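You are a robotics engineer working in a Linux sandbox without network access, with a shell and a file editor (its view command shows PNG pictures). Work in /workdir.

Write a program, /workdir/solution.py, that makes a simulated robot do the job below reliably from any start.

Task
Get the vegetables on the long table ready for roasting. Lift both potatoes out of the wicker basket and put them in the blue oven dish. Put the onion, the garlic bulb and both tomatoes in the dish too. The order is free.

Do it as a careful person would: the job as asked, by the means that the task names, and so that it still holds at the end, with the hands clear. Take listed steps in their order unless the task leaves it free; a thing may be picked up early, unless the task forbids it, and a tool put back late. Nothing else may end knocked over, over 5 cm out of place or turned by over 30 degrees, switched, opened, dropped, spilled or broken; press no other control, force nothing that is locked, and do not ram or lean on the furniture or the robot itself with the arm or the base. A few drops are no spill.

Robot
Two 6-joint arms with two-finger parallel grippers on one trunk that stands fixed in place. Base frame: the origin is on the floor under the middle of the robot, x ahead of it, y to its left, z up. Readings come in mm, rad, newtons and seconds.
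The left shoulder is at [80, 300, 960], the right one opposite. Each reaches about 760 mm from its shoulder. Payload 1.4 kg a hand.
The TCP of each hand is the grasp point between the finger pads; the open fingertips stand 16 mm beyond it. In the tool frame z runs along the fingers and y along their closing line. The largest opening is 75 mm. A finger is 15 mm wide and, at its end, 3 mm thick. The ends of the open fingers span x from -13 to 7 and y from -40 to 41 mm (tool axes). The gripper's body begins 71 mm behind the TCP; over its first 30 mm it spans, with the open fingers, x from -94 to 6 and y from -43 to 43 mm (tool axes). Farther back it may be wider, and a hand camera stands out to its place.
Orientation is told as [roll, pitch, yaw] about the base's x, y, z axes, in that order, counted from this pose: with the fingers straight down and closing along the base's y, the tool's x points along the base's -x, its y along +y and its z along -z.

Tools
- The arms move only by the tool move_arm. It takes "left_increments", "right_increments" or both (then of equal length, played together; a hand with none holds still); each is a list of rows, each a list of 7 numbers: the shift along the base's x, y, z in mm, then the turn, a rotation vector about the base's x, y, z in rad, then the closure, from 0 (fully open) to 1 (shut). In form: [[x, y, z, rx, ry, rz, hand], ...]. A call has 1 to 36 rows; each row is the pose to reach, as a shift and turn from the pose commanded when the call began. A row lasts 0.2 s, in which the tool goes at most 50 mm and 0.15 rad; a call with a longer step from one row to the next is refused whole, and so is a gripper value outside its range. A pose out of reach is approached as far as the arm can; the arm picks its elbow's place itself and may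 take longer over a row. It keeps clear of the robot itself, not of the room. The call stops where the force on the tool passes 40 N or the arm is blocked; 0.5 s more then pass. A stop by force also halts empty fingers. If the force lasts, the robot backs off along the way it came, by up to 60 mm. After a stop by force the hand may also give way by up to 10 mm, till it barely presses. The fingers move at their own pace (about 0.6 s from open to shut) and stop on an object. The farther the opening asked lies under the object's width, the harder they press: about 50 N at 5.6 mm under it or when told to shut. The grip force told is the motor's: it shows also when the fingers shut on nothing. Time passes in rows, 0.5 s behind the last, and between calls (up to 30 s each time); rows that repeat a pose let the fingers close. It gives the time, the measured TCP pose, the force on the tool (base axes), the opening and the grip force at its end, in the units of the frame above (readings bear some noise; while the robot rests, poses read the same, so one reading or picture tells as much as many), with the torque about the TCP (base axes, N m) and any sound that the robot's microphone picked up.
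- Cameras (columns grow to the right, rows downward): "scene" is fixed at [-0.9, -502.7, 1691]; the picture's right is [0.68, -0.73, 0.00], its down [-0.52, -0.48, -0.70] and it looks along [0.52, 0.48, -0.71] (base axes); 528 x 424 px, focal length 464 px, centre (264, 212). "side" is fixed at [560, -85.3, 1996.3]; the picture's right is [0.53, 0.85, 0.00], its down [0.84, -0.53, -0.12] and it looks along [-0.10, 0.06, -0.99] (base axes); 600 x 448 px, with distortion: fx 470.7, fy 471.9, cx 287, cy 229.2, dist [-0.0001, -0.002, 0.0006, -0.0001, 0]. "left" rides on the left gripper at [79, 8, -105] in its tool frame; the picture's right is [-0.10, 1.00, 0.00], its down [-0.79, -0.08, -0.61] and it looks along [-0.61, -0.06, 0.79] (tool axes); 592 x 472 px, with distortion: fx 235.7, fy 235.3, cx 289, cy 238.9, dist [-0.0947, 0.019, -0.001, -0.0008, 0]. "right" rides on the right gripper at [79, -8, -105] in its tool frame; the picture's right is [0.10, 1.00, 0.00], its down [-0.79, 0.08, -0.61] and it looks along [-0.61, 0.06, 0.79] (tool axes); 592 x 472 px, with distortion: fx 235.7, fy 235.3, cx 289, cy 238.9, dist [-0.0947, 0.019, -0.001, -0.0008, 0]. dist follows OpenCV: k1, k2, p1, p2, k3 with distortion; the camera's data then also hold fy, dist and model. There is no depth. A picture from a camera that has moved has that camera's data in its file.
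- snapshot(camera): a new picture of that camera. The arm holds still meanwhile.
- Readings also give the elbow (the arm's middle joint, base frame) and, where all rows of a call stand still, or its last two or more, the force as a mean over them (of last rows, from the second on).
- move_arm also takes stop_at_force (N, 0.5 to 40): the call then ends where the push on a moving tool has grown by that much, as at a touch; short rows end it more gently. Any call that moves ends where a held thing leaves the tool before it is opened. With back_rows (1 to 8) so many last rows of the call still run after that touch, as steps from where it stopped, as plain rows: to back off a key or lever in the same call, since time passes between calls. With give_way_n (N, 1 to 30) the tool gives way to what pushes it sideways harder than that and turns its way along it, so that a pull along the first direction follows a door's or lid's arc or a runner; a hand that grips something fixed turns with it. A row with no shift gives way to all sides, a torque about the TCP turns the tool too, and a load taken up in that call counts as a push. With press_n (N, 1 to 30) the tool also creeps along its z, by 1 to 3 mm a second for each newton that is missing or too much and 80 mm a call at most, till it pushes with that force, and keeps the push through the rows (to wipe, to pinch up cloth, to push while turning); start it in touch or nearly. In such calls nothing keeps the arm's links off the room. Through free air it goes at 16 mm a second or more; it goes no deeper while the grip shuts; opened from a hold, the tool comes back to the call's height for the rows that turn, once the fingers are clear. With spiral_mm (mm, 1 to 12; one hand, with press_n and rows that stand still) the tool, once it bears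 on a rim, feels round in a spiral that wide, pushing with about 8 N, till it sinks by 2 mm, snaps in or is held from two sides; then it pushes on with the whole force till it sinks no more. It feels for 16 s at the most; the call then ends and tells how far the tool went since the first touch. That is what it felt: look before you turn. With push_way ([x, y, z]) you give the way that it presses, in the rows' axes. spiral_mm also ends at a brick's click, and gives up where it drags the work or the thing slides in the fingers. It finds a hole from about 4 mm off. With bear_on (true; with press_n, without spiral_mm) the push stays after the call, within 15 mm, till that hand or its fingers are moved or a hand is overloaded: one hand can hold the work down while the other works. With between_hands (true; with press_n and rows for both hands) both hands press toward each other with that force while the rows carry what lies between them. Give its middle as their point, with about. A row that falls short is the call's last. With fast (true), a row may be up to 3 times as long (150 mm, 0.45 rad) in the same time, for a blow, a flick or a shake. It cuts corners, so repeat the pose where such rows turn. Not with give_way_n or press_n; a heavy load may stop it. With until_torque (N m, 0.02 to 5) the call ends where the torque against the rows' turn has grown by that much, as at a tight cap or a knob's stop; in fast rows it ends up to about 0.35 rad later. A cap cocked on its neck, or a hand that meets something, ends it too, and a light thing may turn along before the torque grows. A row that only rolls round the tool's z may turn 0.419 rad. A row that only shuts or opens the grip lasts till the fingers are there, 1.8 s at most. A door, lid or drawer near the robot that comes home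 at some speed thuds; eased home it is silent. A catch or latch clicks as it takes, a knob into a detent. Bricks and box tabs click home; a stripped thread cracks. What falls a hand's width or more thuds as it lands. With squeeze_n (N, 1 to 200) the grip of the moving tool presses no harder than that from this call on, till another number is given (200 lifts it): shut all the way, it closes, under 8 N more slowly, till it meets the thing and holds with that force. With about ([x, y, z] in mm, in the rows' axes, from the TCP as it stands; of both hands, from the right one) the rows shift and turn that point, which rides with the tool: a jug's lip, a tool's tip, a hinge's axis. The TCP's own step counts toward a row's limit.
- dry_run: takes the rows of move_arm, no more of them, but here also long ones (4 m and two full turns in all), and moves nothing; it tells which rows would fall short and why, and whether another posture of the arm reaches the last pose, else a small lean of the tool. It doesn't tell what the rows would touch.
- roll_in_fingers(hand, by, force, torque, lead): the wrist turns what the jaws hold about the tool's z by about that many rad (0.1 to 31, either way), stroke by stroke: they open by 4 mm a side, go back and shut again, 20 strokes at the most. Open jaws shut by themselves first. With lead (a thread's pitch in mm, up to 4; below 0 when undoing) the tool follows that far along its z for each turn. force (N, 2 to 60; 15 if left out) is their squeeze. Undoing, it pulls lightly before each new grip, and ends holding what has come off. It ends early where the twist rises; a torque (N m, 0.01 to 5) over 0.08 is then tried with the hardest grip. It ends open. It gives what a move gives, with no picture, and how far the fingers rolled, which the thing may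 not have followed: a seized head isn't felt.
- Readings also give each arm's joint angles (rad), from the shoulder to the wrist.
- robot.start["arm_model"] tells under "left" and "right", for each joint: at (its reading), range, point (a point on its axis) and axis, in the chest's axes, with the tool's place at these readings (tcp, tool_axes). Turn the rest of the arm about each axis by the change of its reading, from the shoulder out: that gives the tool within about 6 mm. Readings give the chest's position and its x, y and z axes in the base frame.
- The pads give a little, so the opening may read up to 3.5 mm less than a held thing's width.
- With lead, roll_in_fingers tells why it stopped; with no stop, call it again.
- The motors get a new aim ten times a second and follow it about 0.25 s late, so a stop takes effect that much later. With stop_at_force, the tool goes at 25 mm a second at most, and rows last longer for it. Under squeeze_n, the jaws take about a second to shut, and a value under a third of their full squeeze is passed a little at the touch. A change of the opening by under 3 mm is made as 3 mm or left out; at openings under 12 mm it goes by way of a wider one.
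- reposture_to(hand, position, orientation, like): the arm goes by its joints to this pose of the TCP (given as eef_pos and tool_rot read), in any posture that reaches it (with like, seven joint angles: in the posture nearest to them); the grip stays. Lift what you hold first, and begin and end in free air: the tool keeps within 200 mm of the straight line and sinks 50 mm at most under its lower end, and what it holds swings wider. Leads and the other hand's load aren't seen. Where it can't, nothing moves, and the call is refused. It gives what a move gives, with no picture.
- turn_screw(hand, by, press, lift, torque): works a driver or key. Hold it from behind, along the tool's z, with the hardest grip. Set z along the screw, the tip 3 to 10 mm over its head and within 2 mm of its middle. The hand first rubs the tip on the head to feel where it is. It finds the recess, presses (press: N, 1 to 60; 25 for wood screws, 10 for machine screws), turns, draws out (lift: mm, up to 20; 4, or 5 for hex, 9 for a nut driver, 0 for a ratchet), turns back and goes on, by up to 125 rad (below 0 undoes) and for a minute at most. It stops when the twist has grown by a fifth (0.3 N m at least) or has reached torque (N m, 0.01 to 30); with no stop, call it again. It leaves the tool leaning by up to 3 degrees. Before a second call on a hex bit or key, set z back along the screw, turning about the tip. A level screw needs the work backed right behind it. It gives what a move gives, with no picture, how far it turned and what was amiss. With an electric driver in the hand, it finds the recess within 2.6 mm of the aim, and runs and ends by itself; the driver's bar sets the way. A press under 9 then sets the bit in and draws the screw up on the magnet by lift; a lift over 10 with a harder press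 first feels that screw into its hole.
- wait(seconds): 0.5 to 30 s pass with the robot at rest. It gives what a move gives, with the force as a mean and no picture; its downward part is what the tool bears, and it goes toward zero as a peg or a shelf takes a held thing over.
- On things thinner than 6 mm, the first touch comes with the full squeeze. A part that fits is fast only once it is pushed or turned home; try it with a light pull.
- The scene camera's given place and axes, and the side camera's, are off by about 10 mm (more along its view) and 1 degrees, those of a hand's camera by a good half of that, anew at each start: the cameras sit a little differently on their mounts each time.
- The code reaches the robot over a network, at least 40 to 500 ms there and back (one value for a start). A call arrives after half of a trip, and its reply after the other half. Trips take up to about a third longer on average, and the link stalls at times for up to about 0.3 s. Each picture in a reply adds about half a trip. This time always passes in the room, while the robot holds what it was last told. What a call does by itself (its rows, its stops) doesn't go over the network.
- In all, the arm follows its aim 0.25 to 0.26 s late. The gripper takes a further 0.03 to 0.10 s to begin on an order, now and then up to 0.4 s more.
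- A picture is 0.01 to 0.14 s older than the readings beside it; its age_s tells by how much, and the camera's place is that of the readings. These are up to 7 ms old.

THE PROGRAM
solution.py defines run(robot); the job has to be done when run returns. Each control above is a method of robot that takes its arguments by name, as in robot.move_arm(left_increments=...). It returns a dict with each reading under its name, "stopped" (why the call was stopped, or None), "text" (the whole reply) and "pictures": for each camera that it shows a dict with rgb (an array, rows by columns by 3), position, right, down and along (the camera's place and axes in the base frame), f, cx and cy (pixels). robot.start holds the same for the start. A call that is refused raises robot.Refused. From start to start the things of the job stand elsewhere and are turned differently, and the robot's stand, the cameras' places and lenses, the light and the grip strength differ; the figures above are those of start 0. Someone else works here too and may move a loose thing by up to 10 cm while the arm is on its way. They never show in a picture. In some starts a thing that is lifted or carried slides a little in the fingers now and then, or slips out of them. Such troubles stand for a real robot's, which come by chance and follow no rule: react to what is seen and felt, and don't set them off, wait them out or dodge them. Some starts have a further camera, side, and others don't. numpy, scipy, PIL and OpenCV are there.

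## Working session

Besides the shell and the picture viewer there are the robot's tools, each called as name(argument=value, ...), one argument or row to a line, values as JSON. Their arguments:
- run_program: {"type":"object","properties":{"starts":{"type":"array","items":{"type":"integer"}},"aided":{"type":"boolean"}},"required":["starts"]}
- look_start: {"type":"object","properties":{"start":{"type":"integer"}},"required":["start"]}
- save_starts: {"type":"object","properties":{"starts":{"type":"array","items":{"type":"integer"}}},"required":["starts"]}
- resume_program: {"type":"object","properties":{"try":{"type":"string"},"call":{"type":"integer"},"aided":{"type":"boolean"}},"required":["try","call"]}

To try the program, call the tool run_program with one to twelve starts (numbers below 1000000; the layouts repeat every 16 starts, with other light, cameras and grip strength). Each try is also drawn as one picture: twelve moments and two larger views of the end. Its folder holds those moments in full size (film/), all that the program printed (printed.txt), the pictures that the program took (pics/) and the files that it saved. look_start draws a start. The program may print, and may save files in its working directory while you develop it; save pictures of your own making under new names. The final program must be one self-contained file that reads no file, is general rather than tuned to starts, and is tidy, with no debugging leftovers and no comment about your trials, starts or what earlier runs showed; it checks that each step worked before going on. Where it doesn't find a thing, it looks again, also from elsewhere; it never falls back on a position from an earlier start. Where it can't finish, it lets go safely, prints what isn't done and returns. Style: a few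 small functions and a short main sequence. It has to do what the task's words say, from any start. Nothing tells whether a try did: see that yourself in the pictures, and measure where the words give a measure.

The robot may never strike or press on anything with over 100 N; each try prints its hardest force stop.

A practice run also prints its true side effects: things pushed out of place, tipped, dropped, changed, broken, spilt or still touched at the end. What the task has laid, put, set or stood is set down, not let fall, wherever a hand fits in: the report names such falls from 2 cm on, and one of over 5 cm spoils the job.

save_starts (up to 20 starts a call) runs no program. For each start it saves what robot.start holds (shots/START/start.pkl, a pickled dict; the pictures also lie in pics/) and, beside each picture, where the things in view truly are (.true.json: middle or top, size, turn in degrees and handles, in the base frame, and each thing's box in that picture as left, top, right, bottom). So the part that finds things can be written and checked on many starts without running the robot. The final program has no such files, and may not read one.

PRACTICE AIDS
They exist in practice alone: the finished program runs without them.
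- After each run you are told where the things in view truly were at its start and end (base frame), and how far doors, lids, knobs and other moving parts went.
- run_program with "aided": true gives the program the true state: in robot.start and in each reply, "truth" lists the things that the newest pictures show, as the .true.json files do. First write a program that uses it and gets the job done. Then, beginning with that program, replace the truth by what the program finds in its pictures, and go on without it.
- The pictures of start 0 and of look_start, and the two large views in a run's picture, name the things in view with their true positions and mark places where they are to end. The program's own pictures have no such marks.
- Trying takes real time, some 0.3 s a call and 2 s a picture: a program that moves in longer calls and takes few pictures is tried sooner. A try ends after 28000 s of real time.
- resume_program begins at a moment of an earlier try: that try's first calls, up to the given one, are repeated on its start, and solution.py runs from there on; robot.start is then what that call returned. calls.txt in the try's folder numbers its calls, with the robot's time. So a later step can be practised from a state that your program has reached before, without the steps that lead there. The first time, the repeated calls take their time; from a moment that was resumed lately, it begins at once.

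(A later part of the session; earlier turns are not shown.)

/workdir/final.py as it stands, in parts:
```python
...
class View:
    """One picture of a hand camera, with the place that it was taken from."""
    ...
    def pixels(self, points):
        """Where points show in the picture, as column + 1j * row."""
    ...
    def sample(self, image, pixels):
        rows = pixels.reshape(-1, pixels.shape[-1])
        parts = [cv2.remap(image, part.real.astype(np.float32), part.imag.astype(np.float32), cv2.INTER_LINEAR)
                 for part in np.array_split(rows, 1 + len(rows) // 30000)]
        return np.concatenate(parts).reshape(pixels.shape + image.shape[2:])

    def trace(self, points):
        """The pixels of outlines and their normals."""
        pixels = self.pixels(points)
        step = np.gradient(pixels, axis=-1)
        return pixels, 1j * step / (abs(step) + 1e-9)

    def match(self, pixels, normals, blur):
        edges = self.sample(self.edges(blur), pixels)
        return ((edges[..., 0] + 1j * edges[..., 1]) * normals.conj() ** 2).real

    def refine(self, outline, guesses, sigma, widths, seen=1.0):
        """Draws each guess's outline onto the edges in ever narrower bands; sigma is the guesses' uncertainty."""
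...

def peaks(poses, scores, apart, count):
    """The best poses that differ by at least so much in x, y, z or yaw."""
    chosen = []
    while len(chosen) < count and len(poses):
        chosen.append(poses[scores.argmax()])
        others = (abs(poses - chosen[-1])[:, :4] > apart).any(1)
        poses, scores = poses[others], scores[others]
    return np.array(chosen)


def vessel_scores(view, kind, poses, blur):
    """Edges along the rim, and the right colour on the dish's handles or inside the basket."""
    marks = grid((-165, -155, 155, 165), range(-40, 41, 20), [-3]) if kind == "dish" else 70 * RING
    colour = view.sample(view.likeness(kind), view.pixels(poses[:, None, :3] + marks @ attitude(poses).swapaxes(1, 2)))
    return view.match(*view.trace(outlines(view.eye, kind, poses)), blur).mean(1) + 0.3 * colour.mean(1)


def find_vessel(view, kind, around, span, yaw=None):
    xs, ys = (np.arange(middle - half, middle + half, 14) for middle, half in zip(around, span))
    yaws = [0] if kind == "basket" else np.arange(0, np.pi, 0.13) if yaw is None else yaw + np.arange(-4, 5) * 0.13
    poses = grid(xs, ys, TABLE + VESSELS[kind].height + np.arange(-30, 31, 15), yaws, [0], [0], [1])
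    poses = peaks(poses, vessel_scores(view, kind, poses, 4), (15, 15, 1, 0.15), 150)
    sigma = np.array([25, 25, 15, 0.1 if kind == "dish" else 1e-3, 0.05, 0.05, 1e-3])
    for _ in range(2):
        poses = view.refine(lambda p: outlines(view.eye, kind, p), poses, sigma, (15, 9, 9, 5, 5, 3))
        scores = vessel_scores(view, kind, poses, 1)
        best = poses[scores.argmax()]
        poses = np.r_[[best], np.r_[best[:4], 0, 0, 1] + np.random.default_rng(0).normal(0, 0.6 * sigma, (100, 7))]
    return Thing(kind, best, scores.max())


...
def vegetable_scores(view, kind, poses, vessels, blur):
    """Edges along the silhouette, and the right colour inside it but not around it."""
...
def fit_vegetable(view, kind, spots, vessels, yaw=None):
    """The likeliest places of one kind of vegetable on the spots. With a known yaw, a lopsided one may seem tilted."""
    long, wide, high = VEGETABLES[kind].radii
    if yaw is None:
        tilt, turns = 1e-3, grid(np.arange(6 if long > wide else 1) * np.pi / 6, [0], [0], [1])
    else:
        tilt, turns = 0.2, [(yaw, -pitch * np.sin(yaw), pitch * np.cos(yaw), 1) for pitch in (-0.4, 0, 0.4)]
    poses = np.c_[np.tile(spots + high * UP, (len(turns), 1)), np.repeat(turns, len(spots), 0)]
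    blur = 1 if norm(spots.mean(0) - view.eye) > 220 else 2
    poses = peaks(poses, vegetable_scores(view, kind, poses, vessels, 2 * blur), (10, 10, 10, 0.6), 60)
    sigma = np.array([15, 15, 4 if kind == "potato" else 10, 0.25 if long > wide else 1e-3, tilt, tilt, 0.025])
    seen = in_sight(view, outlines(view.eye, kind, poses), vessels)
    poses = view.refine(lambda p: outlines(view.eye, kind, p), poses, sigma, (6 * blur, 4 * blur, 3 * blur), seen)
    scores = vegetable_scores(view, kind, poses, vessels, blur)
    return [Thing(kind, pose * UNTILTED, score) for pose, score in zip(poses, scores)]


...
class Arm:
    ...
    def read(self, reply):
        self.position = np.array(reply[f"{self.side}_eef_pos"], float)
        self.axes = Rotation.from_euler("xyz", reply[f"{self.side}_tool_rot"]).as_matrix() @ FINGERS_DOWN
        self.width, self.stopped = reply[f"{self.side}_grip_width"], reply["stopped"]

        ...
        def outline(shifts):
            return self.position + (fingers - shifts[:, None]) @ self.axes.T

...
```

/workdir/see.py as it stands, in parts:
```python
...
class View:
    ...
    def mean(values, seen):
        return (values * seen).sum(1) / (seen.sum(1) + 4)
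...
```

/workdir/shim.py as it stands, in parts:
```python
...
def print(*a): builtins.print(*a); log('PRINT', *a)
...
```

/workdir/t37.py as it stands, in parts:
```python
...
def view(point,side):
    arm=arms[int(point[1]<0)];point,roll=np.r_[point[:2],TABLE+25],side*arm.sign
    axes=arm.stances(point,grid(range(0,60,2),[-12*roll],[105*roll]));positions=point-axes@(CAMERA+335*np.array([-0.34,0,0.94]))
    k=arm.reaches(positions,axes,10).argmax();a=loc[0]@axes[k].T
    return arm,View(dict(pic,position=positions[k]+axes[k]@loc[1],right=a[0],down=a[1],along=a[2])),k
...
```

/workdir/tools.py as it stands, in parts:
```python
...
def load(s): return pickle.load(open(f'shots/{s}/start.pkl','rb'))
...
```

```bash
cd /workdir; cat final.py | sed -n 400,800p; cat shim.py only_potatoes.py
```

```text
        """Finds where the camera sits against the fingers, whose edges stay put while the background changes."""
        views = [View(self.robot.start["pictures"][self.side])]
        self.move(np.array([480.0, self.shoulder[1], 1100.0]), FINGERS_DOWN)
        views.append(self.look())
        self.park()
        view = self.look()
        view.maps = {blur: np.mean([each.edges(blur) for each in views + [view]], 0) for blur in (1, 2)}
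        fingers = np.r_[polyline(FINGER_OUTLINE, 45), polyline(FINGER_OUTLINE[::-1] * (1, -1, 1), 45)]

        def outline(shifts):
            return self.position + (fingers - shifts[:, None]) @ self.axes.T

        shifts = grid(np.arange(-18, 19, 1.5), np.arange(-18, 19, 1.5), range(-36, 37, 3)) @ view.axes @ self.axes
        best = view.match(*view.trace(outline(shifts)), 2).mean(1).argmax()
        self.mount = view.refine(outline, shifts[[best]], np.full(3, 10.0), (4, 3))[0]


# Planning

STANCES = grid(range(5, 62, 2), range(-24, 25, 8), range(-72, 73, 12))
Hold = namedtuple("Hold", "kind shape pad source")


def hand_points(opening):
    """Points on the fingers and the camera, in the tool's axes."""
    back = polyline([(6, 4, 16), (6, 8, 0), (6, 34, -64)], 11)
    front = polyline([(-10, 4, 16), (-20, 7, 0), (-55, 28, -64)], 6)
    finger = np.r_[back, front, [(6, 0, 16)]] + (0, opening / 2, 0)
    stalk = polyline([(10, 0, -111), (70, 0, -111)], 7)
    camera = polyline([(70, 20, -112), (87, 20, -97), (104, 20, -113)], 5)
    return np.r_[finger, finger * (1, -1, 1), stalk, camera, camera * (1, -1, 1)]


def crowding(points, margins, obstacles, floor):
    """The cost of coming nearer to the floor or to obstacles than the margins; vegetables give way a little."""
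    gaps = [points[..., 2] - floor + 4] + [thing.gap(points) + 4 * (thing.kind in VEGETABLES) for thing in obstacles]
    return sum(np.maximum(margins - gap, 0).max(-1) ** 2 for gap in gaps)


def hand_crowding(positions, axes, opening, obstacles, floor):
    hand = hand_points(opening)
    return crowding(positions[..., None, :] + hand @ axes.swapaxes(-1, -2), 5 + 0.07 * norm(hand, axis=1), obstacles, floor)


def awkwardness(arm, positions, axes):
    lean, side, roll = STANCES.T
    return 0.3 * lean + (side / 8) ** 2 + (roll / 25) ** 2 + (axes[:, 2, 1] / 0.12) ** 2 + 1e6 * ~arm.reaches(positions, axes, 4)


def plan_grasp(arm, target, obstacles):
    """The cost of the best grasp, its tool axes and where it has the target in those axes."""
    model, axes = VEGETABLES[target.kind], arm.stances(target.centre, STANCES)
    cost = awkwardness(arm, target.centre - axes @ PAD, axes)
    if target.kind == "potato":
        cost += (axes[:, :, 1] @ attitude(target.pose)[:, 0] / 0.05) ** 2
    keep, rises = np.argsort(cost)[:300], np.array([[0.0], [2.5], [5.0]])
    axes = axes[keep]
    positions = target.centre - axes @ PAD + rises[..., None] * UP
    cost = cost[keep] + rises**2 + hand_crowding(positions, axes, model.opening, obstacles, target.centre[2] - model.radii[2] - 1)
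    rise, stance = np.unravel_index(cost.argmin(), cost.shape)
    return cost.min(), axes[stance], (target.centre - positions[rise, stance]) @ axes[stance]


def plan_release(arm, hold, spot, obstacles):
    """The cost of the best way to set the held vegetable on a spot, and the tool's pose for it."""
    axes = arm.stances(spot, STANCES)
    shapes = axes @ hold.shape
    centres = spot + norm(shapes[:, 2], axis=1)[:, None] * UP
    positions = centres - axes @ hold.pad
    cost = awkwardness(arm, positions, axes) + 150 * (1 - unit(shapes[:, :, 2])[:, 2])
    keep = np.argsort(cost)[:100]
    cost = cost[keep] + hand_crowding(positions[keep], axes[keep], min(arm.width + 15, FULL_OPENING), obstacles, spot[2])
    cost += crowding(centres[keep, None] + RING[::4] @ shapes[keep].swapaxes(1, 2), 11, obstacles, -np.inf)
    best = keep[cost.argmin()]
    return cost.min(), positions[best], axes[best]


def choose_spot(arm, hold, dish, obstacles, later):
    """A free spot in the dish that leaves good ones for the arms that bring the later vegetables."""
    spots = dish.floor(15)
    spots = spots[dish.beyond_rim(spots) < -45]
    room = [thing.gap(spots + 24 * UP) for thing in obstacles if thing.kind in VEGETABLES]
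    taken = sum((np.maximum(45 - gap, 0) ** 2 / 4 for gap in room), np.zeros(len(spots)))
    own = np.array([plan_release(arm, hold, spot, obstacles)[0] if cost < 250 else 1e4 + cost for spot, cost in zip(spots, taken)])
    stretch = {each: norm((spots - each.shoulder)[:, :2], axis=1) for each in [arm] + later}
    costs = np.array([own - 0.2 * stretch[arm]]
                     + [own if each is arm else taken + (np.maximum(stretch[each] - 520, 0) / 15) ** 2 for each in later])
    clash = np.maximum(80 - norm(spots[:, None] - spots, axis=-1), 0) ** 2 / 5
    plans = np.random.default_rng(0).integers(len(spots), size=(300, len(costs)))
    for turn in list(range(len(costs))) * 4:
        plans[:, turn] = (costs[turn] + clash[np.delete(plans, turn, 1)].sum(1)).argmin(1)
    totals = costs[np.arange(len(costs)), plans].sum(1) + clash[plans[:, :, None], plans[:, None]].sum((1, 2)) / 2
    return spots[plans[totals.argmin(), 0]]


# The job

class Unfinished(Exception):
    """The job cannot go on."""


class Kitchen:
    """The arms and what is known of the table."""

    def __init__(self, robot):
        self.arms = [Arm(robot, "left"), Arm(robot, "right")]
        self.dish = self.basket = None
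        self.contents, self.placed, self.misses = [], Counter(), []

    def due(self):
        return WANTED - kinds(self.contents)

    def vessels(self):
        return [vessel for vessel in (self.dish, self.basket) if vessel]

    def in_basket(self, point):
        return bool(self.basket and self.basket.beyond_rim(point) < 0)

    def nearer_arm(self, point):
        return self.arms[int(point[1] < 0)]

    def other(self, arm):
        return self.arms[arm is self.arms[0]]

    def call(self, arm):
        """Clears the table for one arm."""
        self.other(arm).park()
        return arm


def refit(arm, view, vessel, contents):
    """Finds a vessel anew and moves its contents along. Its apparent tilt is the hand's, so the view is levelled."""
    found = find_vessel(view, vessel.kind, vessel.centre, (125, 125), vessel.pose[3])
    if found.score < SURE_VESSEL:
        return False
    level = attitude(found.pose * (0, 0, 0, 0, 1, 1, 0)).T
    pivot = 0.6 * arm.position + 0.4 * found.centre
    view.eye, view.axes = pivot + level @ (view.eye - pivot), view.axes @ level.T
    centre = pivot + level @ (found.centre - pivot)
    turn = (found.pose[3] - vessel.pose[3] + np.pi / 2) % np.pi - np.pi / 2
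    for thing in contents + [vessel]:
        thing.pose = np.r_[centre + spin(turn * UP) @ (thing.centre - vessel.centre), thing.pose[3] + turn, 0, 0, 1]
    return True


def locate(kitchen, kind):
    """Searches the whole table for a vessel, from the arms' resting places and then from above."""
    found = []
    for arm in kitchen.arms:
        arm.park()
        found.append(find_vessel(arm.look(), kind, (540, 220 * arm.sign), (170, 340)))
    for point in LOOKOUTS:
        best = max(found, key=lambda thing: thing.score)
        if best.score > SURE_VESSEL + 0.1:
            return Thing(kind, best.pose * UNTILTED)
        found.append(find_vessel(kitchen.call(kitchen.nearer_arm(point)).peer(point), kind, point, (170, 170)))


def inspect_dish(kitchen, arm, expected):
    """Notes what lies in the dish, and looks from the other side too if something seems to be missing."""
    dish, found, seen = kitchen.dish, [], False
    for side in (1, -1):
        view = kitchen.call(arm).peer(dish.centre, side)
        if refit(arm, view, dish, found):
            found, seen = find_vegetables(view, expected, dish.floor(5), [dish], known=found), True
        if seen and kinds(found) == expected:
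            break
    if not seen:
        raise Unfinished("the dish is not to be seen")
    kitchen.contents = found


def survey_basket(kitchen, arm, side):
    view, basket = kitchen.call(arm).peer(kitchen.basket.centre, side), kitchen.basket
    if not refit(arm, view, basket, []):
        return []
    return find_vegetables(view, Counter(potato=kitchen.due()["potato"]), basket.floor(4), [basket])


def survey_table(kitchen, arm, point, side, sure):
    """The vegetables still due that lie around a point, in the half of the picture that is clear of the fingers."""
    view = kitchen.call(arm).peer(point, side)
    spots = np.r_[point, TABLE] + grid(range(-190, 191, 6), range(-190, 191, 6), (-20, 0, 20))
    spots = spots[(norm(spots - arm.shoulder, axis=1) < 720) & (view.pixels(spots + 25 * UP).imag < view.picture["cy"] + 15)]
    spots = spots[np.all([vessel.beyond_rim(spots) > 10 for vessel in kitchen.vessels()], 0)]
    return find_vegetables(view, kitchen.due(), spots, kitchen.vessels(), sure)


def track(kitchen, arm, target, span):
    """Looks at the target again and corrects its place; false if it is no longer there.

    An outline tells the bearing better than the range, so in the basket the height stays as the rim gave it.
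    """
    view, in_basket = arm.look(), kitchen.in_basket(target.centre)
    share = in_sight(view, outlines(view.eye, target.kind, target.pose), kitchen.vessels()).mean()
    if share < 0.6:
        return True
    steps = np.arange(-span, span + 1, 4)
    heights = np.array([0] if in_basket else [-0.5, 0, 0.5]) * span - VEGETABLES[target.kind].radii[2]
    yaw = target.pose[3] if target.kind == "potato" else None
    fits = fit_vegetable(view, target.kind, target.centre + grid(steps, steps, heights), kitchen.vessels(), yaw)
    best = max(fits, key=lambda thing: thing.score - (norm(thing.centre - target.centre) / span) ** 2 / 10)
    shift, sight = best.centre - target.centre, unit(best.centre - view.eye)
    if in_basket:
        shift = (shift - sight * (shift[2] - LIT_PART) / sight[2]) * LEVEL
    else:
        shift -= 0.4 * sight * (shift @ sight)
    for thing in [target] + [kitchen.basket] * in_basket:
        thing.pose = np.r_[thing.centre + shift, thing.pose[3:]]
    return best.score > SURE_VEGETABLE * share


def pick(kitchen, arm, target, axes, pad):
    """Closes in on the target under the camera's eye and grips it; gives the hold, or None."""
    model, in_basket = VEGETABLES[target.kind], kitchen.in_basket(target.centre)
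    arm.opening = model.opening
    standoff = target.centre + 80 * UP + axes @ (15, 0, -70)
    if not (arm.move(standoff, axes, 30) and track(kitchen, arm, target, 32 if in_basket else 48)):
        return None
    for above, span, tolerance, pace in ((65, 28, 9, 40), (0, 20, 6, 16)):
        offset = above * UP - axes @ pad
        for _ in range(3):
            if not arm.move(target.centre + offset, axes, 0.7 * tolerance, pace):
                return None
            if in_basket and not above:
                break
            if not track(kitchen, arm, target, span):
                return None
            if norm(target.centre + offset - arm.position) < tolerance:
                break
    hold = Hold(target.kind, arm.axes.T @ attitude(target.pose) * model.radii,
                (target.centre - arm.position) @ arm.axes * (1, 0, 1), (arm.position, axes))
    arm.grip(0, model.squeeze)
    return hold if arm.holds() else None


def set_down(arm, position, axes):
    """Lowers the held vegetable and lets go; false, still holding, if something stops it well above the place."""
    if not arm.move(np.r_[position[:2], CARRY_HEIGHT - 10], axes, 10) or not arm.holds():
        return False
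    arm.glide(position - 2 * UP, axes, 18)
    if arm.position[2] > position[2] + 28:
        return False
    arm.grip(min(arm.width + 10, FULL_OPENING))
    return True


def sight_dish(kitchen, arm):
    """Finds the dish past the held vegetable, from one place after another until two views agree."""
    dish, centres = kitchen.dish, []
    for distance in (180, 150, 210, 120, 165):
        lookout = dish.centre - distance * unit((dish.centre - arm.shoulder) * LEVEL) + 135 * UP
        arm.move(lookout, arm.stances(lookout, (0, 0, 0)))
        if arm.holds() and refit(arm, arm.look(), dish, kitchen.contents):
            if any(norm(dish.centre - centre) < 15 for centre in centres):
                return arm.holds()
            centres.append(dish.centre)
        if not arm.holds():
            break
    return False


def place(kitchen, arm, hold):
    """Carries the held vegetable to the dish and sets it on a free spot; false if it did not get there."""
    due = kitchen.due() - Counter([hold.kind])
    later = [arm if (kind == "potato") == (hold.kind == "potato") else kitchen.other(arm) for kind in due.elements()]
    for _ in range(3):
        if not (arm.rise() and arm.holds() and sight_dish(kitchen, arm)):
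            break
        obstacles = kitchen.vessels() + kitchen.contents
        _, position, axes = plan_release(arm, hold, choose_spot(arm, hold, kitchen.dish, obstacles, later), obstacles)
        if set_down(arm, position, axes):
            return True
    return False


def let_go(arm, hold):
    """Puts back what the hand still holds, and lifts the hand clear."""
    if hold and arm.holds():
        arm.rise()
        set_down(arm, *hold.source)
    if arm.opening == 0:
        arm.grip(min(max(arm.width + 10, 55), FULL_OPENING))
    arm.rise()


def fetch(kitchen, arm, things):
    """Tries to bring the handiest of the things to the dish; false if there is none to try."""
    plans = [(*plan_grasp(arm, thing, kitchen.vessels() + [other for other in things if other is not thing]), thing)
             for thing in things if sum(norm(thing.centre - miss) < 30 for miss in kitchen.misses) < 2]
    cost, axes, pad, target = min(plans, key=lambda plan: plan[0], default=(np.inf, None, None, None))
    if cost >= 1e6:
        return False
    seen_at, hold = target.centre, None
    try:
        hold = pick(kitchen, arm, target, axes, pad)
        placed = hold and place(kitchen, arm, hold)
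    finally:
        let_go(arm, hold)
    if placed:
        kitchen.placed[target.kind] += 1
        inspect_dish(kitchen, arm, kitchen.placed & WANTED)
    else:
        print(f"The {target.kind} did not get into the dish; looking again.")
        kitchen.misses.append(seen_at)
    return True


def empty_basket(kitchen, side):
    arm = kitchen.nearer_arm(kitchen.basket.centre)
    for _ in range(6):
        if not (kitchen.due()["potato"] and fetch(kitchen, arm, survey_basket(kitchen, arm, side))):
            break


def clear_table(kitchen, side, sure):
    for point in LOOKOUTS:
        arm = kitchen.nearer_arm(point)
        for _ in range(10):
            if not (kitchen.due() and fetch(kitchen, arm, survey_table(kitchen, arm, point, side, sure))):
                break


def fill_dish(kitchen):
    for arm in kitchen.arms:
        arm.rise()
    for arm in kitchen.arms:
        arm.calibrate()
    kitchen.dish, kitchen.basket = locate(kitchen, "dish"), locate(kitchen, "basket")
    if not kitchen.dish:
        raise Unfinished("the dish was not found")
    for side, sure in ((1, 0.8), (-1, 0.78), (1, 0.7)):
        kitchen.misses = []
        if kitchen.basket:
            empty_basket(kitchen, side)
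        clear_table(kitchen, side, sure)
        if kitchen.due():
            inspect_dish(kitchen, kitchen.nearer_arm(kitchen.dish.centre), WANTED)


def run(robot):
    kitchen = Kitchen(robot)
    try:
        fill_dish(kitchen)
    except (Unfinished, robot.Refused) as trouble:
        print(f"Stopped: {trouble}")
    for arm in kitchen.arms:
        arm.park()
    due = ", ".join(kitchen.due().elements())
    print(f"Not done; not seen in the dish: {due}." if due else "All six vegetables are in the dish.")


# ---- development shim ----
import pickle, time, builtins, io
np.set_printoptions(precision=1, suppress=True, linewidth=200)
LOG, TRUTH, OUT, STATE = [], [], io.StringIO(), {}
def log(*a): builtins.print(*a, file=OUT)
def print(*a): builtins.print(*a); log('PRINT', *a)
def true(kind=None):
    out = []
    for t in TRUTH:
        for k in list(VEGETABLES) + list(VESSELS):
            if k in t['name'] and kind in (None, k):
                c = np.array(t['centre'], float)
                if k in VESSELS: c[2] = TABLE + VESSELS[k].height
                out.append(Thing(k, np.r_[c, np.radians(t['yaw']), 0, 0, 1]))
    return out
def nearest(kind, p):
    return min(true(kind), key=lambda t: norm(t.centre - p), default=None)
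def vs(t):
    n = nearest(t.kind, t.centre)
    return '%s %s s%.2f' % (t.kind, t.centre, t.score) + (' err %s' % (t.centre - n.centre) if n else '')
_read = Arm.read
def read(self, reply):
    _read(self, reply); self.reply = reply
    if reply.get('truth'): TRUTH[:] = reply['truth']
Arm.read = read
_glide = Arm.glide
def glide(self, p, a, pace=40.0):
    _glide(self, p, a, pace)
    log('     glide', self.side, p, 'err', self.position - p, 'rot', np.degrees(turn_between(a, self.axes)), 'F', self.reply[self.side + '_ft_force'], 'w', self.width, 't', self.reply['t'], '!! %s' % self.stopped if self.stopped else '', '!! REACH' * ('out of reach' in self.reply['text']))
Arm.glide = glide
_grip = Arm.grip
def grip(self, o, s=12):
    if o and self.holds() and STATE.get('aided'):
        k = STATE['kind']; STATE['tag'] = 'down'; self.look(); n = nearest(k, self.position); d = nearest('dish', self.position)
        if n and d: log('   DOWN', k, 'true z above rest %.0f' % (n.centre[2] - 911 - VEGETABLES[k].radii[2]), 'vs planned in dish', (n.centre - d.centre - STATE['spot'])[:2], 'in tool', (n.centre - self.position) @ self.axes)
    _grip(self, o, s); log('     grip', o, self.width, self.reply[self.side + '_grip_force'], '!! %s' % self.stopped if self.stopped else '')
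Arm.grip = grip
_look = Arm.look
def look(self):
    robot = self.robot; t0 = self.reply['t']
    class Spy:
        def wait(s, **k): return robot.wait(**k)
        def snapshot(s, **k):
            d = robot.snapshot(**k)
            if d.get('truth'): TRUTH[:] = d['truth']
            return d
    self.robot = Spy(); v = _look(self); self.robot = robot
    LOG.append(dict(tag=STATE.get('tag', ''), cam=self.side, pic=v.picture, truth=list(TRUTH), pos=self.position, axes=self.axes, width=self.width, mount=self.mount, args=STATE.get('args')))
    log('    look #%d' % (len(LOG) - 1), STATE.get('tag'), 'waited %.1f' % (self.reply['t'] - t0))
    return v
Arm.look = look
def wrap(name, before=None, after=None):
    f = globals()[name]
    def g(*a, **k):
        if before: before(*a, **k)
        t0 = time.process_time(); r = f(*a, **k)
        if after: log('  ', name, after(r, *a, **k), '(%.1fs)' % (time.process_time() - t0))
        return r
    globals()[name] = g
def tag(t, args=None): STATE.update(tag=t, args=pickle.loads(pickle.dumps(args)))
P = lambda ts: [(t.kind, t.pose) for t in ts]
wrap('find_vessel', after=lambda r, *a: vs(r) + ' angles %s' % np.degrees(r.pose[3:6]))
wrap('refit', after=lambda r, arm, view, vessel, c: '%s %s' % (r, vs(vessel)))
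wrap('fit_vegetable', after=lambda r, *a: ' | '.join('%s %s %.2f' % (t.kind, t.centre.round(), t.score) for t in [Thing(r[0].kind, p, max(x.score for x in r if (x.pose == p).all())) for p in peaks(np.array([x.pose for x in r]), np.array([x.score for x in r]), (25, 25, 99, 99), 3)]))
wrap('find_vegetables', after=lambda r, *a, **k: ' | '.join(map(vs, r)))
wrap('locate', lambda k, kind: tag('locate ' + kind))
wrap('inspect_dish', lambda k, arm, ex: tag('dish', (P(k.vessels()), dict(ex))))
wrap('survey_table', lambda k, arm, p, side, sure: (tag('survey', (P(k.vessels()), p, dict(k.due()))), log('SURVEY', p, side, dict(k.due()))))
wrap('survey_basket', lambda k, arm, side: (tag('basket', (P(k.vessels()), dict(k.due()))), log('BASKET', side, dict(k.due()))))
wrap('track', lambda k, arm, t, span: tag('track%d %s' % (span, t.kind), (P(k.vessels()), P([t]), span)), lambda r, k, arm, t, span: '%s %s in tool %s' % (r, vs(t), (t.centre - arm.position) @ arm.axes))
wrap('pick', lambda k, arm, t, axes, pad: (STATE.update(kind=t.kind), log('PICK', vs(t), 'lean %.0f' % np.degrees(np.arccos(-axes[2, 2])))), lambda r, *a: r and r.pad)
wrap('place', lambda k, arm, h: tag('place ' + h.kind, (P(k.vessels()), h.pad, h.shape)), lambda r, *a: r)
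def spotted(r, arm, hold, dish, obstacles, later):
    STATE['spot'] = r - dish.centre; c, p, a = plan_release(arm, hold, r, obstacles)
    return '%s cost %.0f lean %.0f' % (r - dish.centre, c, np.degrees(np.arccos(-a[2, 2])))
wrap('choose_spot', after=spotted)
_run = run
def run(robot):
    STATE['aided'] = bool(robot.start.get('truth'))
    try: _run(robot)
    finally:
        for e in LOG: e['pic'] = dict(e['pic'], rgb=cv2.imencode('.png', e['pic']['rgb'])[1])
        pickle.dump(LOG, open('log.pkl', 'wb')); open('log.txt', 'w').write(OUT.getvalue())

WANTED = Counter(potato=2)
```

```bash
cd /workdir; cat dev.py; cat tools.py | head -40; cat > t45.py <<'E'
import pickle, resource, time, tracemalloc, numpy as np
import final as F
s = pickle.load(open('shots/17/start.pkl','rb'))
v = F.View(s['pictures']['left'])
tracemalloc.start()
t=time.time(); r=F.find_vessel(v,'dish',(540,220),(170,340)); print(r, time.time()-t, tracemalloc.get_traced_memory()[1]/1e6, resource.getrusage(0).ru_maxrss/1e3)
E
OMP_NUM_THREADS=1 python t45.py; free -m; grep -c . runs/013_start*/calls.txt
```

```text
from tools import *
import final as F
from final import *
np.set_printoptions(precision=2,suppress=True,linewidth=200)
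def true(e,kind=None):
    out=[]
    for t in e['truth']:
        for k in list(VEGETABLES)+list(VESSELS):
            if k in t['name'] and kind in(None,k):
                c=np.array(t['centre'],float)
                if k in VESSELS:c[2]=TABLE+VESSELS[k].height
                out.append(Thing(k,np.r_[c,np.radians(t['yaw']),0,0,1]))
    return out
def logs(pattern,tags=None):
    for run in sorted(glob.glob('runs/'+pattern)):
        if not os.path.exists(run+'/log.pkl'):continue
        for i,e in enumerate(pickle.load(open(run+'/log.pkl','rb'))):
            if e['cam'] in('left','right') and (tags is None or e['tag'].startswith(tags)):
                e['pic']['rgb']=cv2.imdecode(e['pic']['rgb'],1);e['run']=run[5:];e['i']=i;e['view']=View(e['pic'],e['axes']@e['mount']);yield e
def label(im,s,y=15):cv2.putText(im,s,(4,y),0,.55,(0,0,0),3);cv2.putText(im,s,(4,y),0,.55,(255,255,0),1);return im
def pics(pattern,idx,cols=4,scale=.8,path='v/a.png'):
    sheet([label(gam(e['pic']['rgb'],.8),'%s #%d %s'%(e['run'],e['i'],e['tag'])) for e in logs(pattern) if e['i'] in idx],cols,path,scale)
import pickle,json,glob,os
import numpy as np, cv2
np.set_printoptions(precision=3,suppress=True,linewidth=200)
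def load(s): return pickle.load(open(f'shots/{s}/start.pkl','rb'))
def truth(s):
    out={}
    for f in glob.glob(f'shots/{s}/pics/*.true.json'):
        for t in json.load(open(f))['things']:
            out[(t['name'],tuple(t['centre']))]=t
    return sorted(out.values(),key=lambda t:t['name'])
def sheet(ims,cols,path,scale=1):
    h=max(i.shape[0] for i in ims);w=max(i.shape[1] for i in ims)
    rows=(len(ims)+cols-1)//cols
    S=np.zeros((rows*h,cols*w,3),np.uint8)
    for k,i in enumerate(ims):
        S[k//cols*h:k//cols*h+i.shape[0],k%cols*w:k%cols*w+i.shape[1]]=i
    if scale!=1:S=cv2.resize(S,None,fx=scale,fy=scale,interpolation=cv2.INTER_AREA if scale<1 else cv2.INTER_CUBIC)
    cv2.imwrite(path,S[...,::-1])
def project(pic,P):
    P=np.asarray(P,float)-pic['position']
    x,y,z=P@pic['right'],P@pic['down'],P@pic['along']
    x,y=x/z,y/z
    k1,k2,p1,p2,k3=pic.get('dist',np.zeros(5));r=x*x+y*y;g=1+k1*r+k2*r*r+k3*r**3
    x,y=x*g+2*p1*x*y+p2*(r+2*x*x),y*g+p1*(r+2*y*y)+2*p2*x*y
    return np.stack([pic['cx']+pic['f']*x,pic['cy']+pic.get('fy',pic['f'])*y],-1)
def patch(pic,c,half=130,n=200):
    c=np.array(c,float);w=c-pic['position'];w/=np.linalg.norm(w)
    u=np.cross(w,[0,0,1.]);u/=np.linalg.norm(u);v=np.cross(w,u)
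    s=np.linspace(-half,half,n)
    uv=project(pic,c+s[None,:,None]*u+s[:,None,None]*v).astype(np.float32)
    return cv2.remap(pic['rgb'],uv[...,0],uv[...,1],cv2.INTER_CUBIC)
def chan(im):
    f=cv2.GaussianBlur(im.astype(np.float32),(0,0),1.2)+6
    l=np.log(f);g=lambda a,lo,hi:np.repeat(np.clip((a-lo)/(hi-lo)*255,0,255).astype(np.uint8)[...,None],3,2)
    return [im,g(l.mean(2),2,5.5),g(l[...,0]-l[...,1],0,1.2),g(l[...,1]-l[...,2],0,1.5)]
def getlog(run):
    log=pickle.load(open(run+'/log.pkl','rb'))
    for e in log:
        if e['pic']['rgb'].ndim<3:e['pic']['rgb']=cv2.imdecode(e['pic']['rgb'],1)
    return log
Thing(kind='dish', pose=array([6.25939033e+02, 7.52910504e+01, 9.38537851e+02, 2.70993119e+00,
       6.05825168e-02, 1.38214135e-02, 9.99535481e-01]), score=np.float64(0.7731213090433633)) 8.332746028900146 1289.259834 1349.712
               total        used        free      shared  buff/cache   available
Mem:            3984         470        3292          13         442        3513
Swap:              0           0           0
runs/013_start15/calls.txt:86
runs/013_start17/calls.txt:16
runs/013_start19/calls.txt:16
runs/013_start21/calls.txt:17
runs/013_start23/calls.txt:84
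runs/013_start24/calls.txt:84
runs/013_start26/calls.txt:87
runs/013_start28/calls.txt:90
runs/013_start29/calls.txt:85
runs/013_start30/calls.txt:86
runs/013_start5/calls.txt:86
runs/013_start7/calls.txt:95
```

```bash
cd /workdir; dmesg 2>/dev/null | tail -5; cat /sys/fs/cgroup/memory.events 2>/dev/null; cp final.py final_v2.py; python - <<'E'
s=open('final.py').read()
def rep(a,b):
    global s
    assert s.count(a)==1,a
    s=s.replace(a,b)
rep('''        rows = pixels.reshape(-1, pixels.shape[-1])
        parts = [cv2.remap(image, part.real.astype(np.float32), part.imag.astype(np.float32), cv2.INTER_LINEAR)
                 for part in np.array_split(rows, 1 + len(rows) // 30000)]
        return np.concatenate(parts).reshape(pixels.shape + image.shape[2:])
''','''        rows = pixels.reshape(-1, pixels.shape[-1])
        values = cv2.remap(image, rows.real.astype(np.float32), rows.imag.astype(np.float32), cv2.INTER_LINEAR)
        return values.reshape(pixels.shape + image.shape[2:])
''')
rep('''def peaks(poses, scores, apart, count):
    """The best poses that differ by at least so much in x, y, z or yaw."""
    chosen = []
''','''def peaks(poses, rate, apart, count):
    """The best rated poses that differ by at least so much in x, y, z or yaw. Batches keep the memory small."""
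    scores = np.concatenate([rate(batch) for batch in np.array_split(poses, 1 + len(poses) // 2000)])
    chosen = []
''')
rep("peaks(poses, vessel_scores(view, kind, poses, 4), (15","peaks(poses, lambda p: vessel_scores(view, kind, p, 4), (15")
rep("peaks(poses, vegetable_scores(view, kind, poses, vessels, 2 * blur), (10","peaks(poses, lambda p: vegetable_scores(view, kind, p, vessels, 2 * blur), (10")
rep('''        best = view.match(*view.trace(outline(shifts)), 2).mean(1).argmax()
        self.mount = view.refine(outline, shifts[[best]], np.full(3, 10.0), (4, 3))[0]
''','''        best = peaks(shifts, lambda batch: view.match(*view.trace(outline(batch)), 2).mean(1), 0, 1)
        self.mount = view.refine(outline, best, np.full(3, 10.0), (4, 3))[0]
''')
open('final.py','w').write(s)
s=open('shim.py').read()
rep("np.array([x.score for x in r]), (25, 25, 99, 99), 3)","lambda _: np.array([x.score for x in r]), (25, 25, 99, 99), 3)")
open('shim.py','w').write(s)
E
OMP_NUM_THREADS=1 python t45.py; cat t40.py
```

```text
Thing(kind='dish', pose=array([6.25939033e+02, 7.52910504e+01, 9.38537851e+02, 2.70993119e+00,
       6.05825168e-02, 1.38214135e-02, 9.99535481e-01]), score=np.float64(0.7731213090433633)) 6.897173643112183 1289.301204 1349.528
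from dev import *
ims=[];last=None;done=True
for e in logs('012*',('track28 potato','place potato')):
    if e['tag'].startswith('track'):
        last=e;done=False;continue
    if done:continue
    done=True
    for q in(last,e):
        v=q['view'];im=gam(q['pic']['rgb'],.6).copy()
        if q is e:
            dots(im,v.pixels(outlines(v.eye,'potato',np.r_[q['pos']+q['axes']@PAD,np.arctan2(q['axes'][1,0],q['axes'][0,0]),0,0,1][None])))
            ims.append(label(im[100:340,170:410].copy(),'%s #%d w%.0f'%(q['run'][9:],q['i'],q['width'])))
        else:
            dots(im,v.pixels(outlines(v.eye,'potato',q['args'][1][0][1][None])))
            ims.append(label(im[0:240,170:410].copy(),'%s #%d'%(q['run'][9:],q['i'])))
sheet(ims,8,'v/a.png',1)
```

```bash
cd /workdir; python - <<'E'
s=open('final.py').read()
def rep(a,b):
    global s
    assert s.count(a)==1,a
    s=s.replace(a,b)
rep('''    chosen = []
    while len(chosen) < count and len(poses):
        chosen.append(poses[scores.argmax()])
        others = (abs(poses - chosen[-1])[:, :4] > apart).any(1)
        poses, scores = poses[others], scores[others]
    return np.array(chosen)
''','''    chosen, left = [], np.argsort(-scores)[:30000]
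    while len(chosen) < count and len(left):
        chosen.append(left[0])
        left = left[(abs(poses[left, :4] - poses[left[0], :4]) > apart).any(1)]
    return poses[chosen]
''')
open('final.py','w').write(s)
E
OMP_NUM_THREADS=1 python t45.py; sed -i "s/'012\*'/'013*'/" t40.py; OMP_NUM_THREADS=1 python t40.py
```

```text
Thing(kind='dish', pose=array([6.25939033e+02, 7.52910504e+01, 9.38537851e+02, 2.70993119e+00,
       6.05825168e-02, 1.38214135e-02, 9.99535481e-01]), score=np.float64(0.7731213090433633)) 4.222978591918945 36.546624 130.368
```

View /workdir/v/a.png

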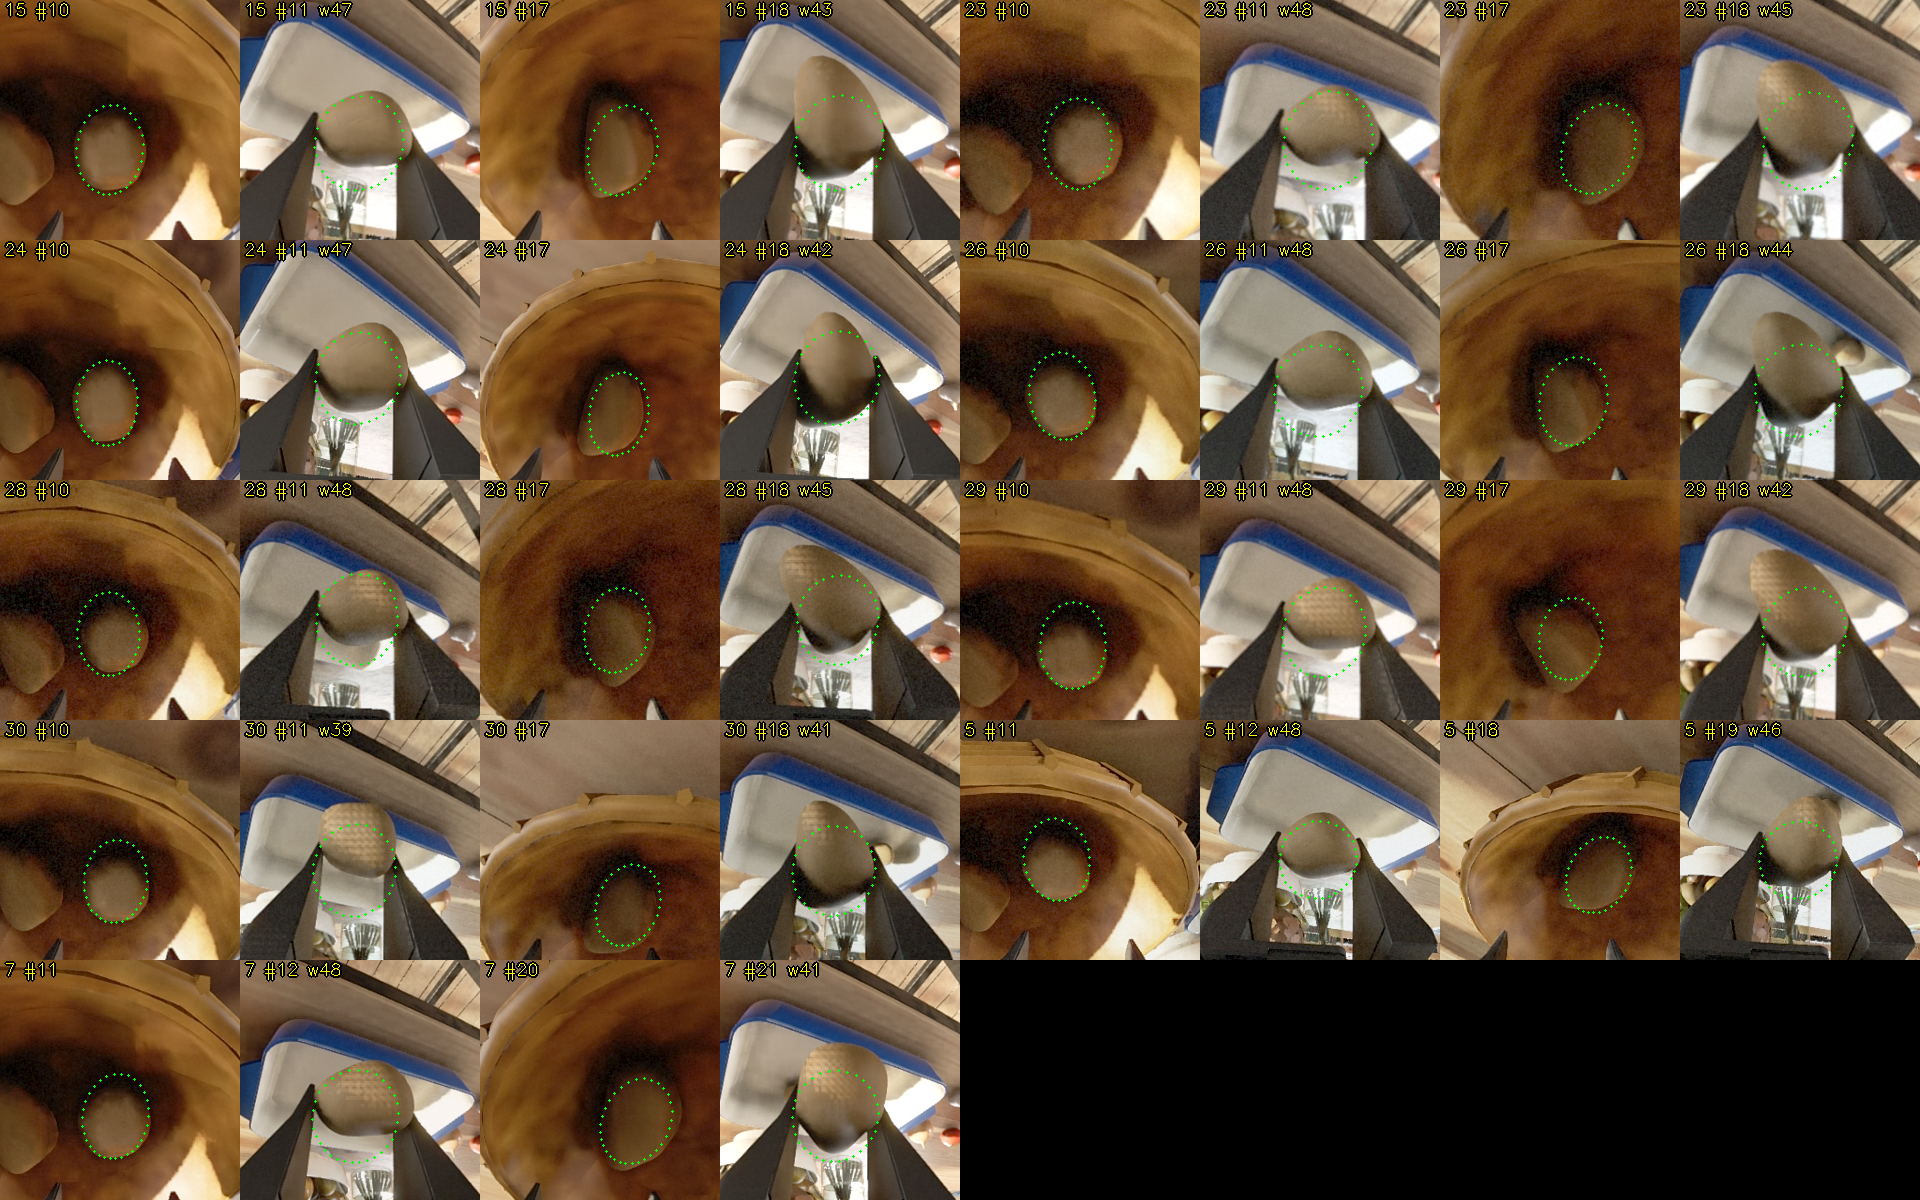

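```bash
cd /workdir; grep -h 'DOWN\|  pick' runs/013*/log.txt; sed -n '/PICK/,/pick/p' runs/013_start30/log.txt | head -40 | cut -c1-260
```

```text
   pick [ 1.4  0.  13.4] (0.4s)
   DOWN potato true z above rest 4 vs planned in dish [-5.  -2.7] in tool [-1.1  1.6  6.7]
   pick [-0.9  0.  10.1] (0.5s)
   DOWN potato true z above rest 4 vs planned in dish [-13.6  -8.1] in tool [ 7.4 -1.5  1.1]
   pick [ 0.9 -0.  10.2] (0.4s)
   DOWN potato true z above rest 4 vs planned in dish [-10.   -1.4] in tool [ 5.1 -4.2  4.5]
   pick [ 4.2  0.  16.7] (0.4s)
   DOWN potato true z above rest 6 vs planned in dish [-15.2 -15.4] in tool [19.3 -5.8  1.1]
   pick [-4.  -0.  10.1] (0.4s)
   DOWN potato true z above rest 4 vs planned in dish [-4.9 -2. ] in tool [-3.   0.8  6. ]
   pick [-3.5  0.   8.3] (0.4s)
   DOWN potato true z above rest 4 vs planned in dish [-6.   3.9] in tool [-7.1  2.4  5.1]
   pick [ 1.1 -0.  15.2] (0.5s)
   DOWN potato true z above rest 6 vs planned in dish [-12.2  -4.1] in tool [1.7 6.2 2.8]
   pick [ 0.1 -0.  11.4] (0.4s)
   DOWN potato true z above rest 4 vs planned in dish [-16.2  -2. ] in tool [ 3.2  5.4 -0.2]
   pick [-0.7 -0.  12.3] (0.4s)
   DOWN potato true z above rest 4 vs planned in dish [-4.4 -6.4] in tool [0.8 0.2 0.1]
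   pick [ 3.3  0.  21. ] (0.4s)
   DOWN potato true z above rest 8 vs planned in dish [-17.9 -21. ] in tool [16.4 -2.5 -6.1]
   pick [ 1.  -0.  15.9] (0.4s)
   DOWN potato true z above rest 4 vs planned in dish [-15.3  -0.4] in tool [1.4 7.5 2. ]
   pick [ 1.1 -0.  18. ] (0.4s)
   DOWN potato true z above rest 4 vs planned in dish [-26.9 -16.2] in tool [14.7  5.2 -5.9]
   pick [-0.3  0.  17. ] (0.4s)
   DOWN potato true z above rest 4 vs planned in dish [-10.7  -1.6] in tool [5.  3.5 9.5]
   pick [-2.3  0.  19.2] (0.5s)
   DOWN potato true z above rest 4 vs planned in dish [-18.7  -7.3] in tool [ 1.3  3.3 -3.8]
   pick [-0.6 -0.   8.7] (0.5s)
   DOWN potato true z above rest 4 vs planned in dish [-8.5  7.6] in tool [  8.9 -12.2  12.1]
   pick [-2.7  0.   6. ] (0.4s)
   DOWN potato true z above rest 2 vs planned in dish [-13.3  12.7] in tool [12.7 -2.5 11.5]
   pick [-1.6 -0.  12.1] (1.0s)
   DOWN potato true z above rest 4 vs planned in dish [-7.1 -3.7] in tool [ 7.7 -2.3  5.9]
   pick [ 2.9  0.  17.2] (0.6s)
   DOWN potato true z above rest 2 vs planned in dish [-18.2 -18.1] in tool [24.8  0.4  2.8]
PICK potato [ 556.2 -341.1  922.9] s1.16 err [ -1.8   7.9 -10.1] lean 15
     glide right [ 525.5 -351.4 1066.7] err [-1.  -1.2  1. ] rot [ 0.3  0.  -0.4] F [0.6, -1.2, 1.7] w 65.0 t 59.1  
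    look #9 track32 potato waited 1.4
   fit_vegetable potato [ 560. -347.  924.] 1.11 | potato [ 528. -347.  923.] 0.44 | potato [ 590. -363.  923.] 0.23 (0.1s)
   track True potato [ 556.6 -347.3  922.9] s1.16 err [ -1.4   1.7 -10.1] in tool [ 39.1  -3.8 143. ] (0.1s)
     glide right [ 551.6 -348.1  992.6] err [-1.1 -1.7  3.3] rot [-0.  -0.2  0. ] F [-11.6, 1.3, -4.5] w 65.0 t 63.1  
    look #10 track28 potato waited 2.7
   fit_vegetable potato [ 563. -345.  925.] 1.21 | potato [ 534. -351.  923.] 0.39 | potato [ 562. -310.  924.] 0.23 (0.2s)
   track True potato [ 560.1 -345.4  922.9] s1.16 err [  2.1   3.6 -10.1] in tool [18.2 -1.2 71.8] (0.2s)
     glide right [ 555.1 -346.2  927.6] err [-0.1 -2.3 13.1] rot [-0.2 -1.5  0.1] F [4.5, -2.4, 4.8] w 65.0 t 68.8  
     glide right [ 555.1 -343.9  915.6] err [-0.1 -4.6 23.3] rot [-0.3 -2.3 -0. ] F [2.8, -1.7, 8.5] w 64.7 t 70.4  
     glide right [ 555.2 -341.6  915.6] err [ 0.  -6.6 23.4] rot [-0.2 -2.3 -0.2] F [-0.6, -1.5, 6.8] w 64.7 t 72.1  
     grip 0 46.7 24.8 
   pick [-0.3  0.  17. ] (0.4s)
PICK potato [ 556.2 -399.3  916.5] s0.95 err [ -2.8  11.7 -17.5] lean 15
     glide right [ 529.2 -392.9 1062.5] err [-0.5 -1.3 -0.5] rot [ 0.4 -0.2 -0.4] F [2.5, 0.0, 1.7] w 65.8 t 119.0  
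    look #16 track32 potato waited 1.4
   fit_vegetable potato [ 566. -412.  918.] 0.82 | potato [ 554. -367.  917.] 0.20 | potato [ 523. -374.  916.] 0.18 (0.1s)
   track True potato [ 562.9 -411.7  916.5] s0.95 err [  3.9  -0.7 -17.5] in tool [ 20.4  26.2 146.7] (0.2s)
     glide right [ 558.2 -413.6  987. ] err [-0.2  2.5  6.7] rot [-0.3 -0.5 -0.2] F [-0.7, 1.2, 1.0] w 65.8 t 122.8  
     glide right [ 558.4 -416.   980.3] err [0.5 2.2 2.1] rot [-0.4 -0.2 -0.2] F [3.2, 0.1, 2.2] w 65.8 t 124.5  
    look #17 track28 potato waited 1.4
   fit_vegetable potato [ 572. -409.  917.] 0.80 | potato [ 544. -415.  918.] 0.29 | potato [ 585. -435.  918.] 0.16 (0.2s)
   track True potato [ 568.4 -410.   916.5] s0.95 err [  9.4   1.  -17.5] in tool [ 4.3 21.9 62.7] (0.2s)
     glide right [ 563.6 -411.8  922. ] err [ 0.4 -0.7 15.1] rot [-0.6 -1.4 -0.2] F [2.3, -0.2, 4.8] w 65.8 t 128.6  
     glide right [ 563.3 -411.2  910. ] err [-0.1 -1.7 26.2] rot [-1.3 -2.2 -0.1] F [5.4, 0.8, 9.2] w 65.8 t 130.2  
     glide right [ 563.7 -410.1  910. ] err [-0.3 -2.4 26.1] rot [-1.3 -2.2 -0.1] F [2.3, 0.8, 8.7] w 65.8 t 131.9  
     grip 0 43.5 24.8 
   pick [-2.3  0.  19.2] (0.5s)
```

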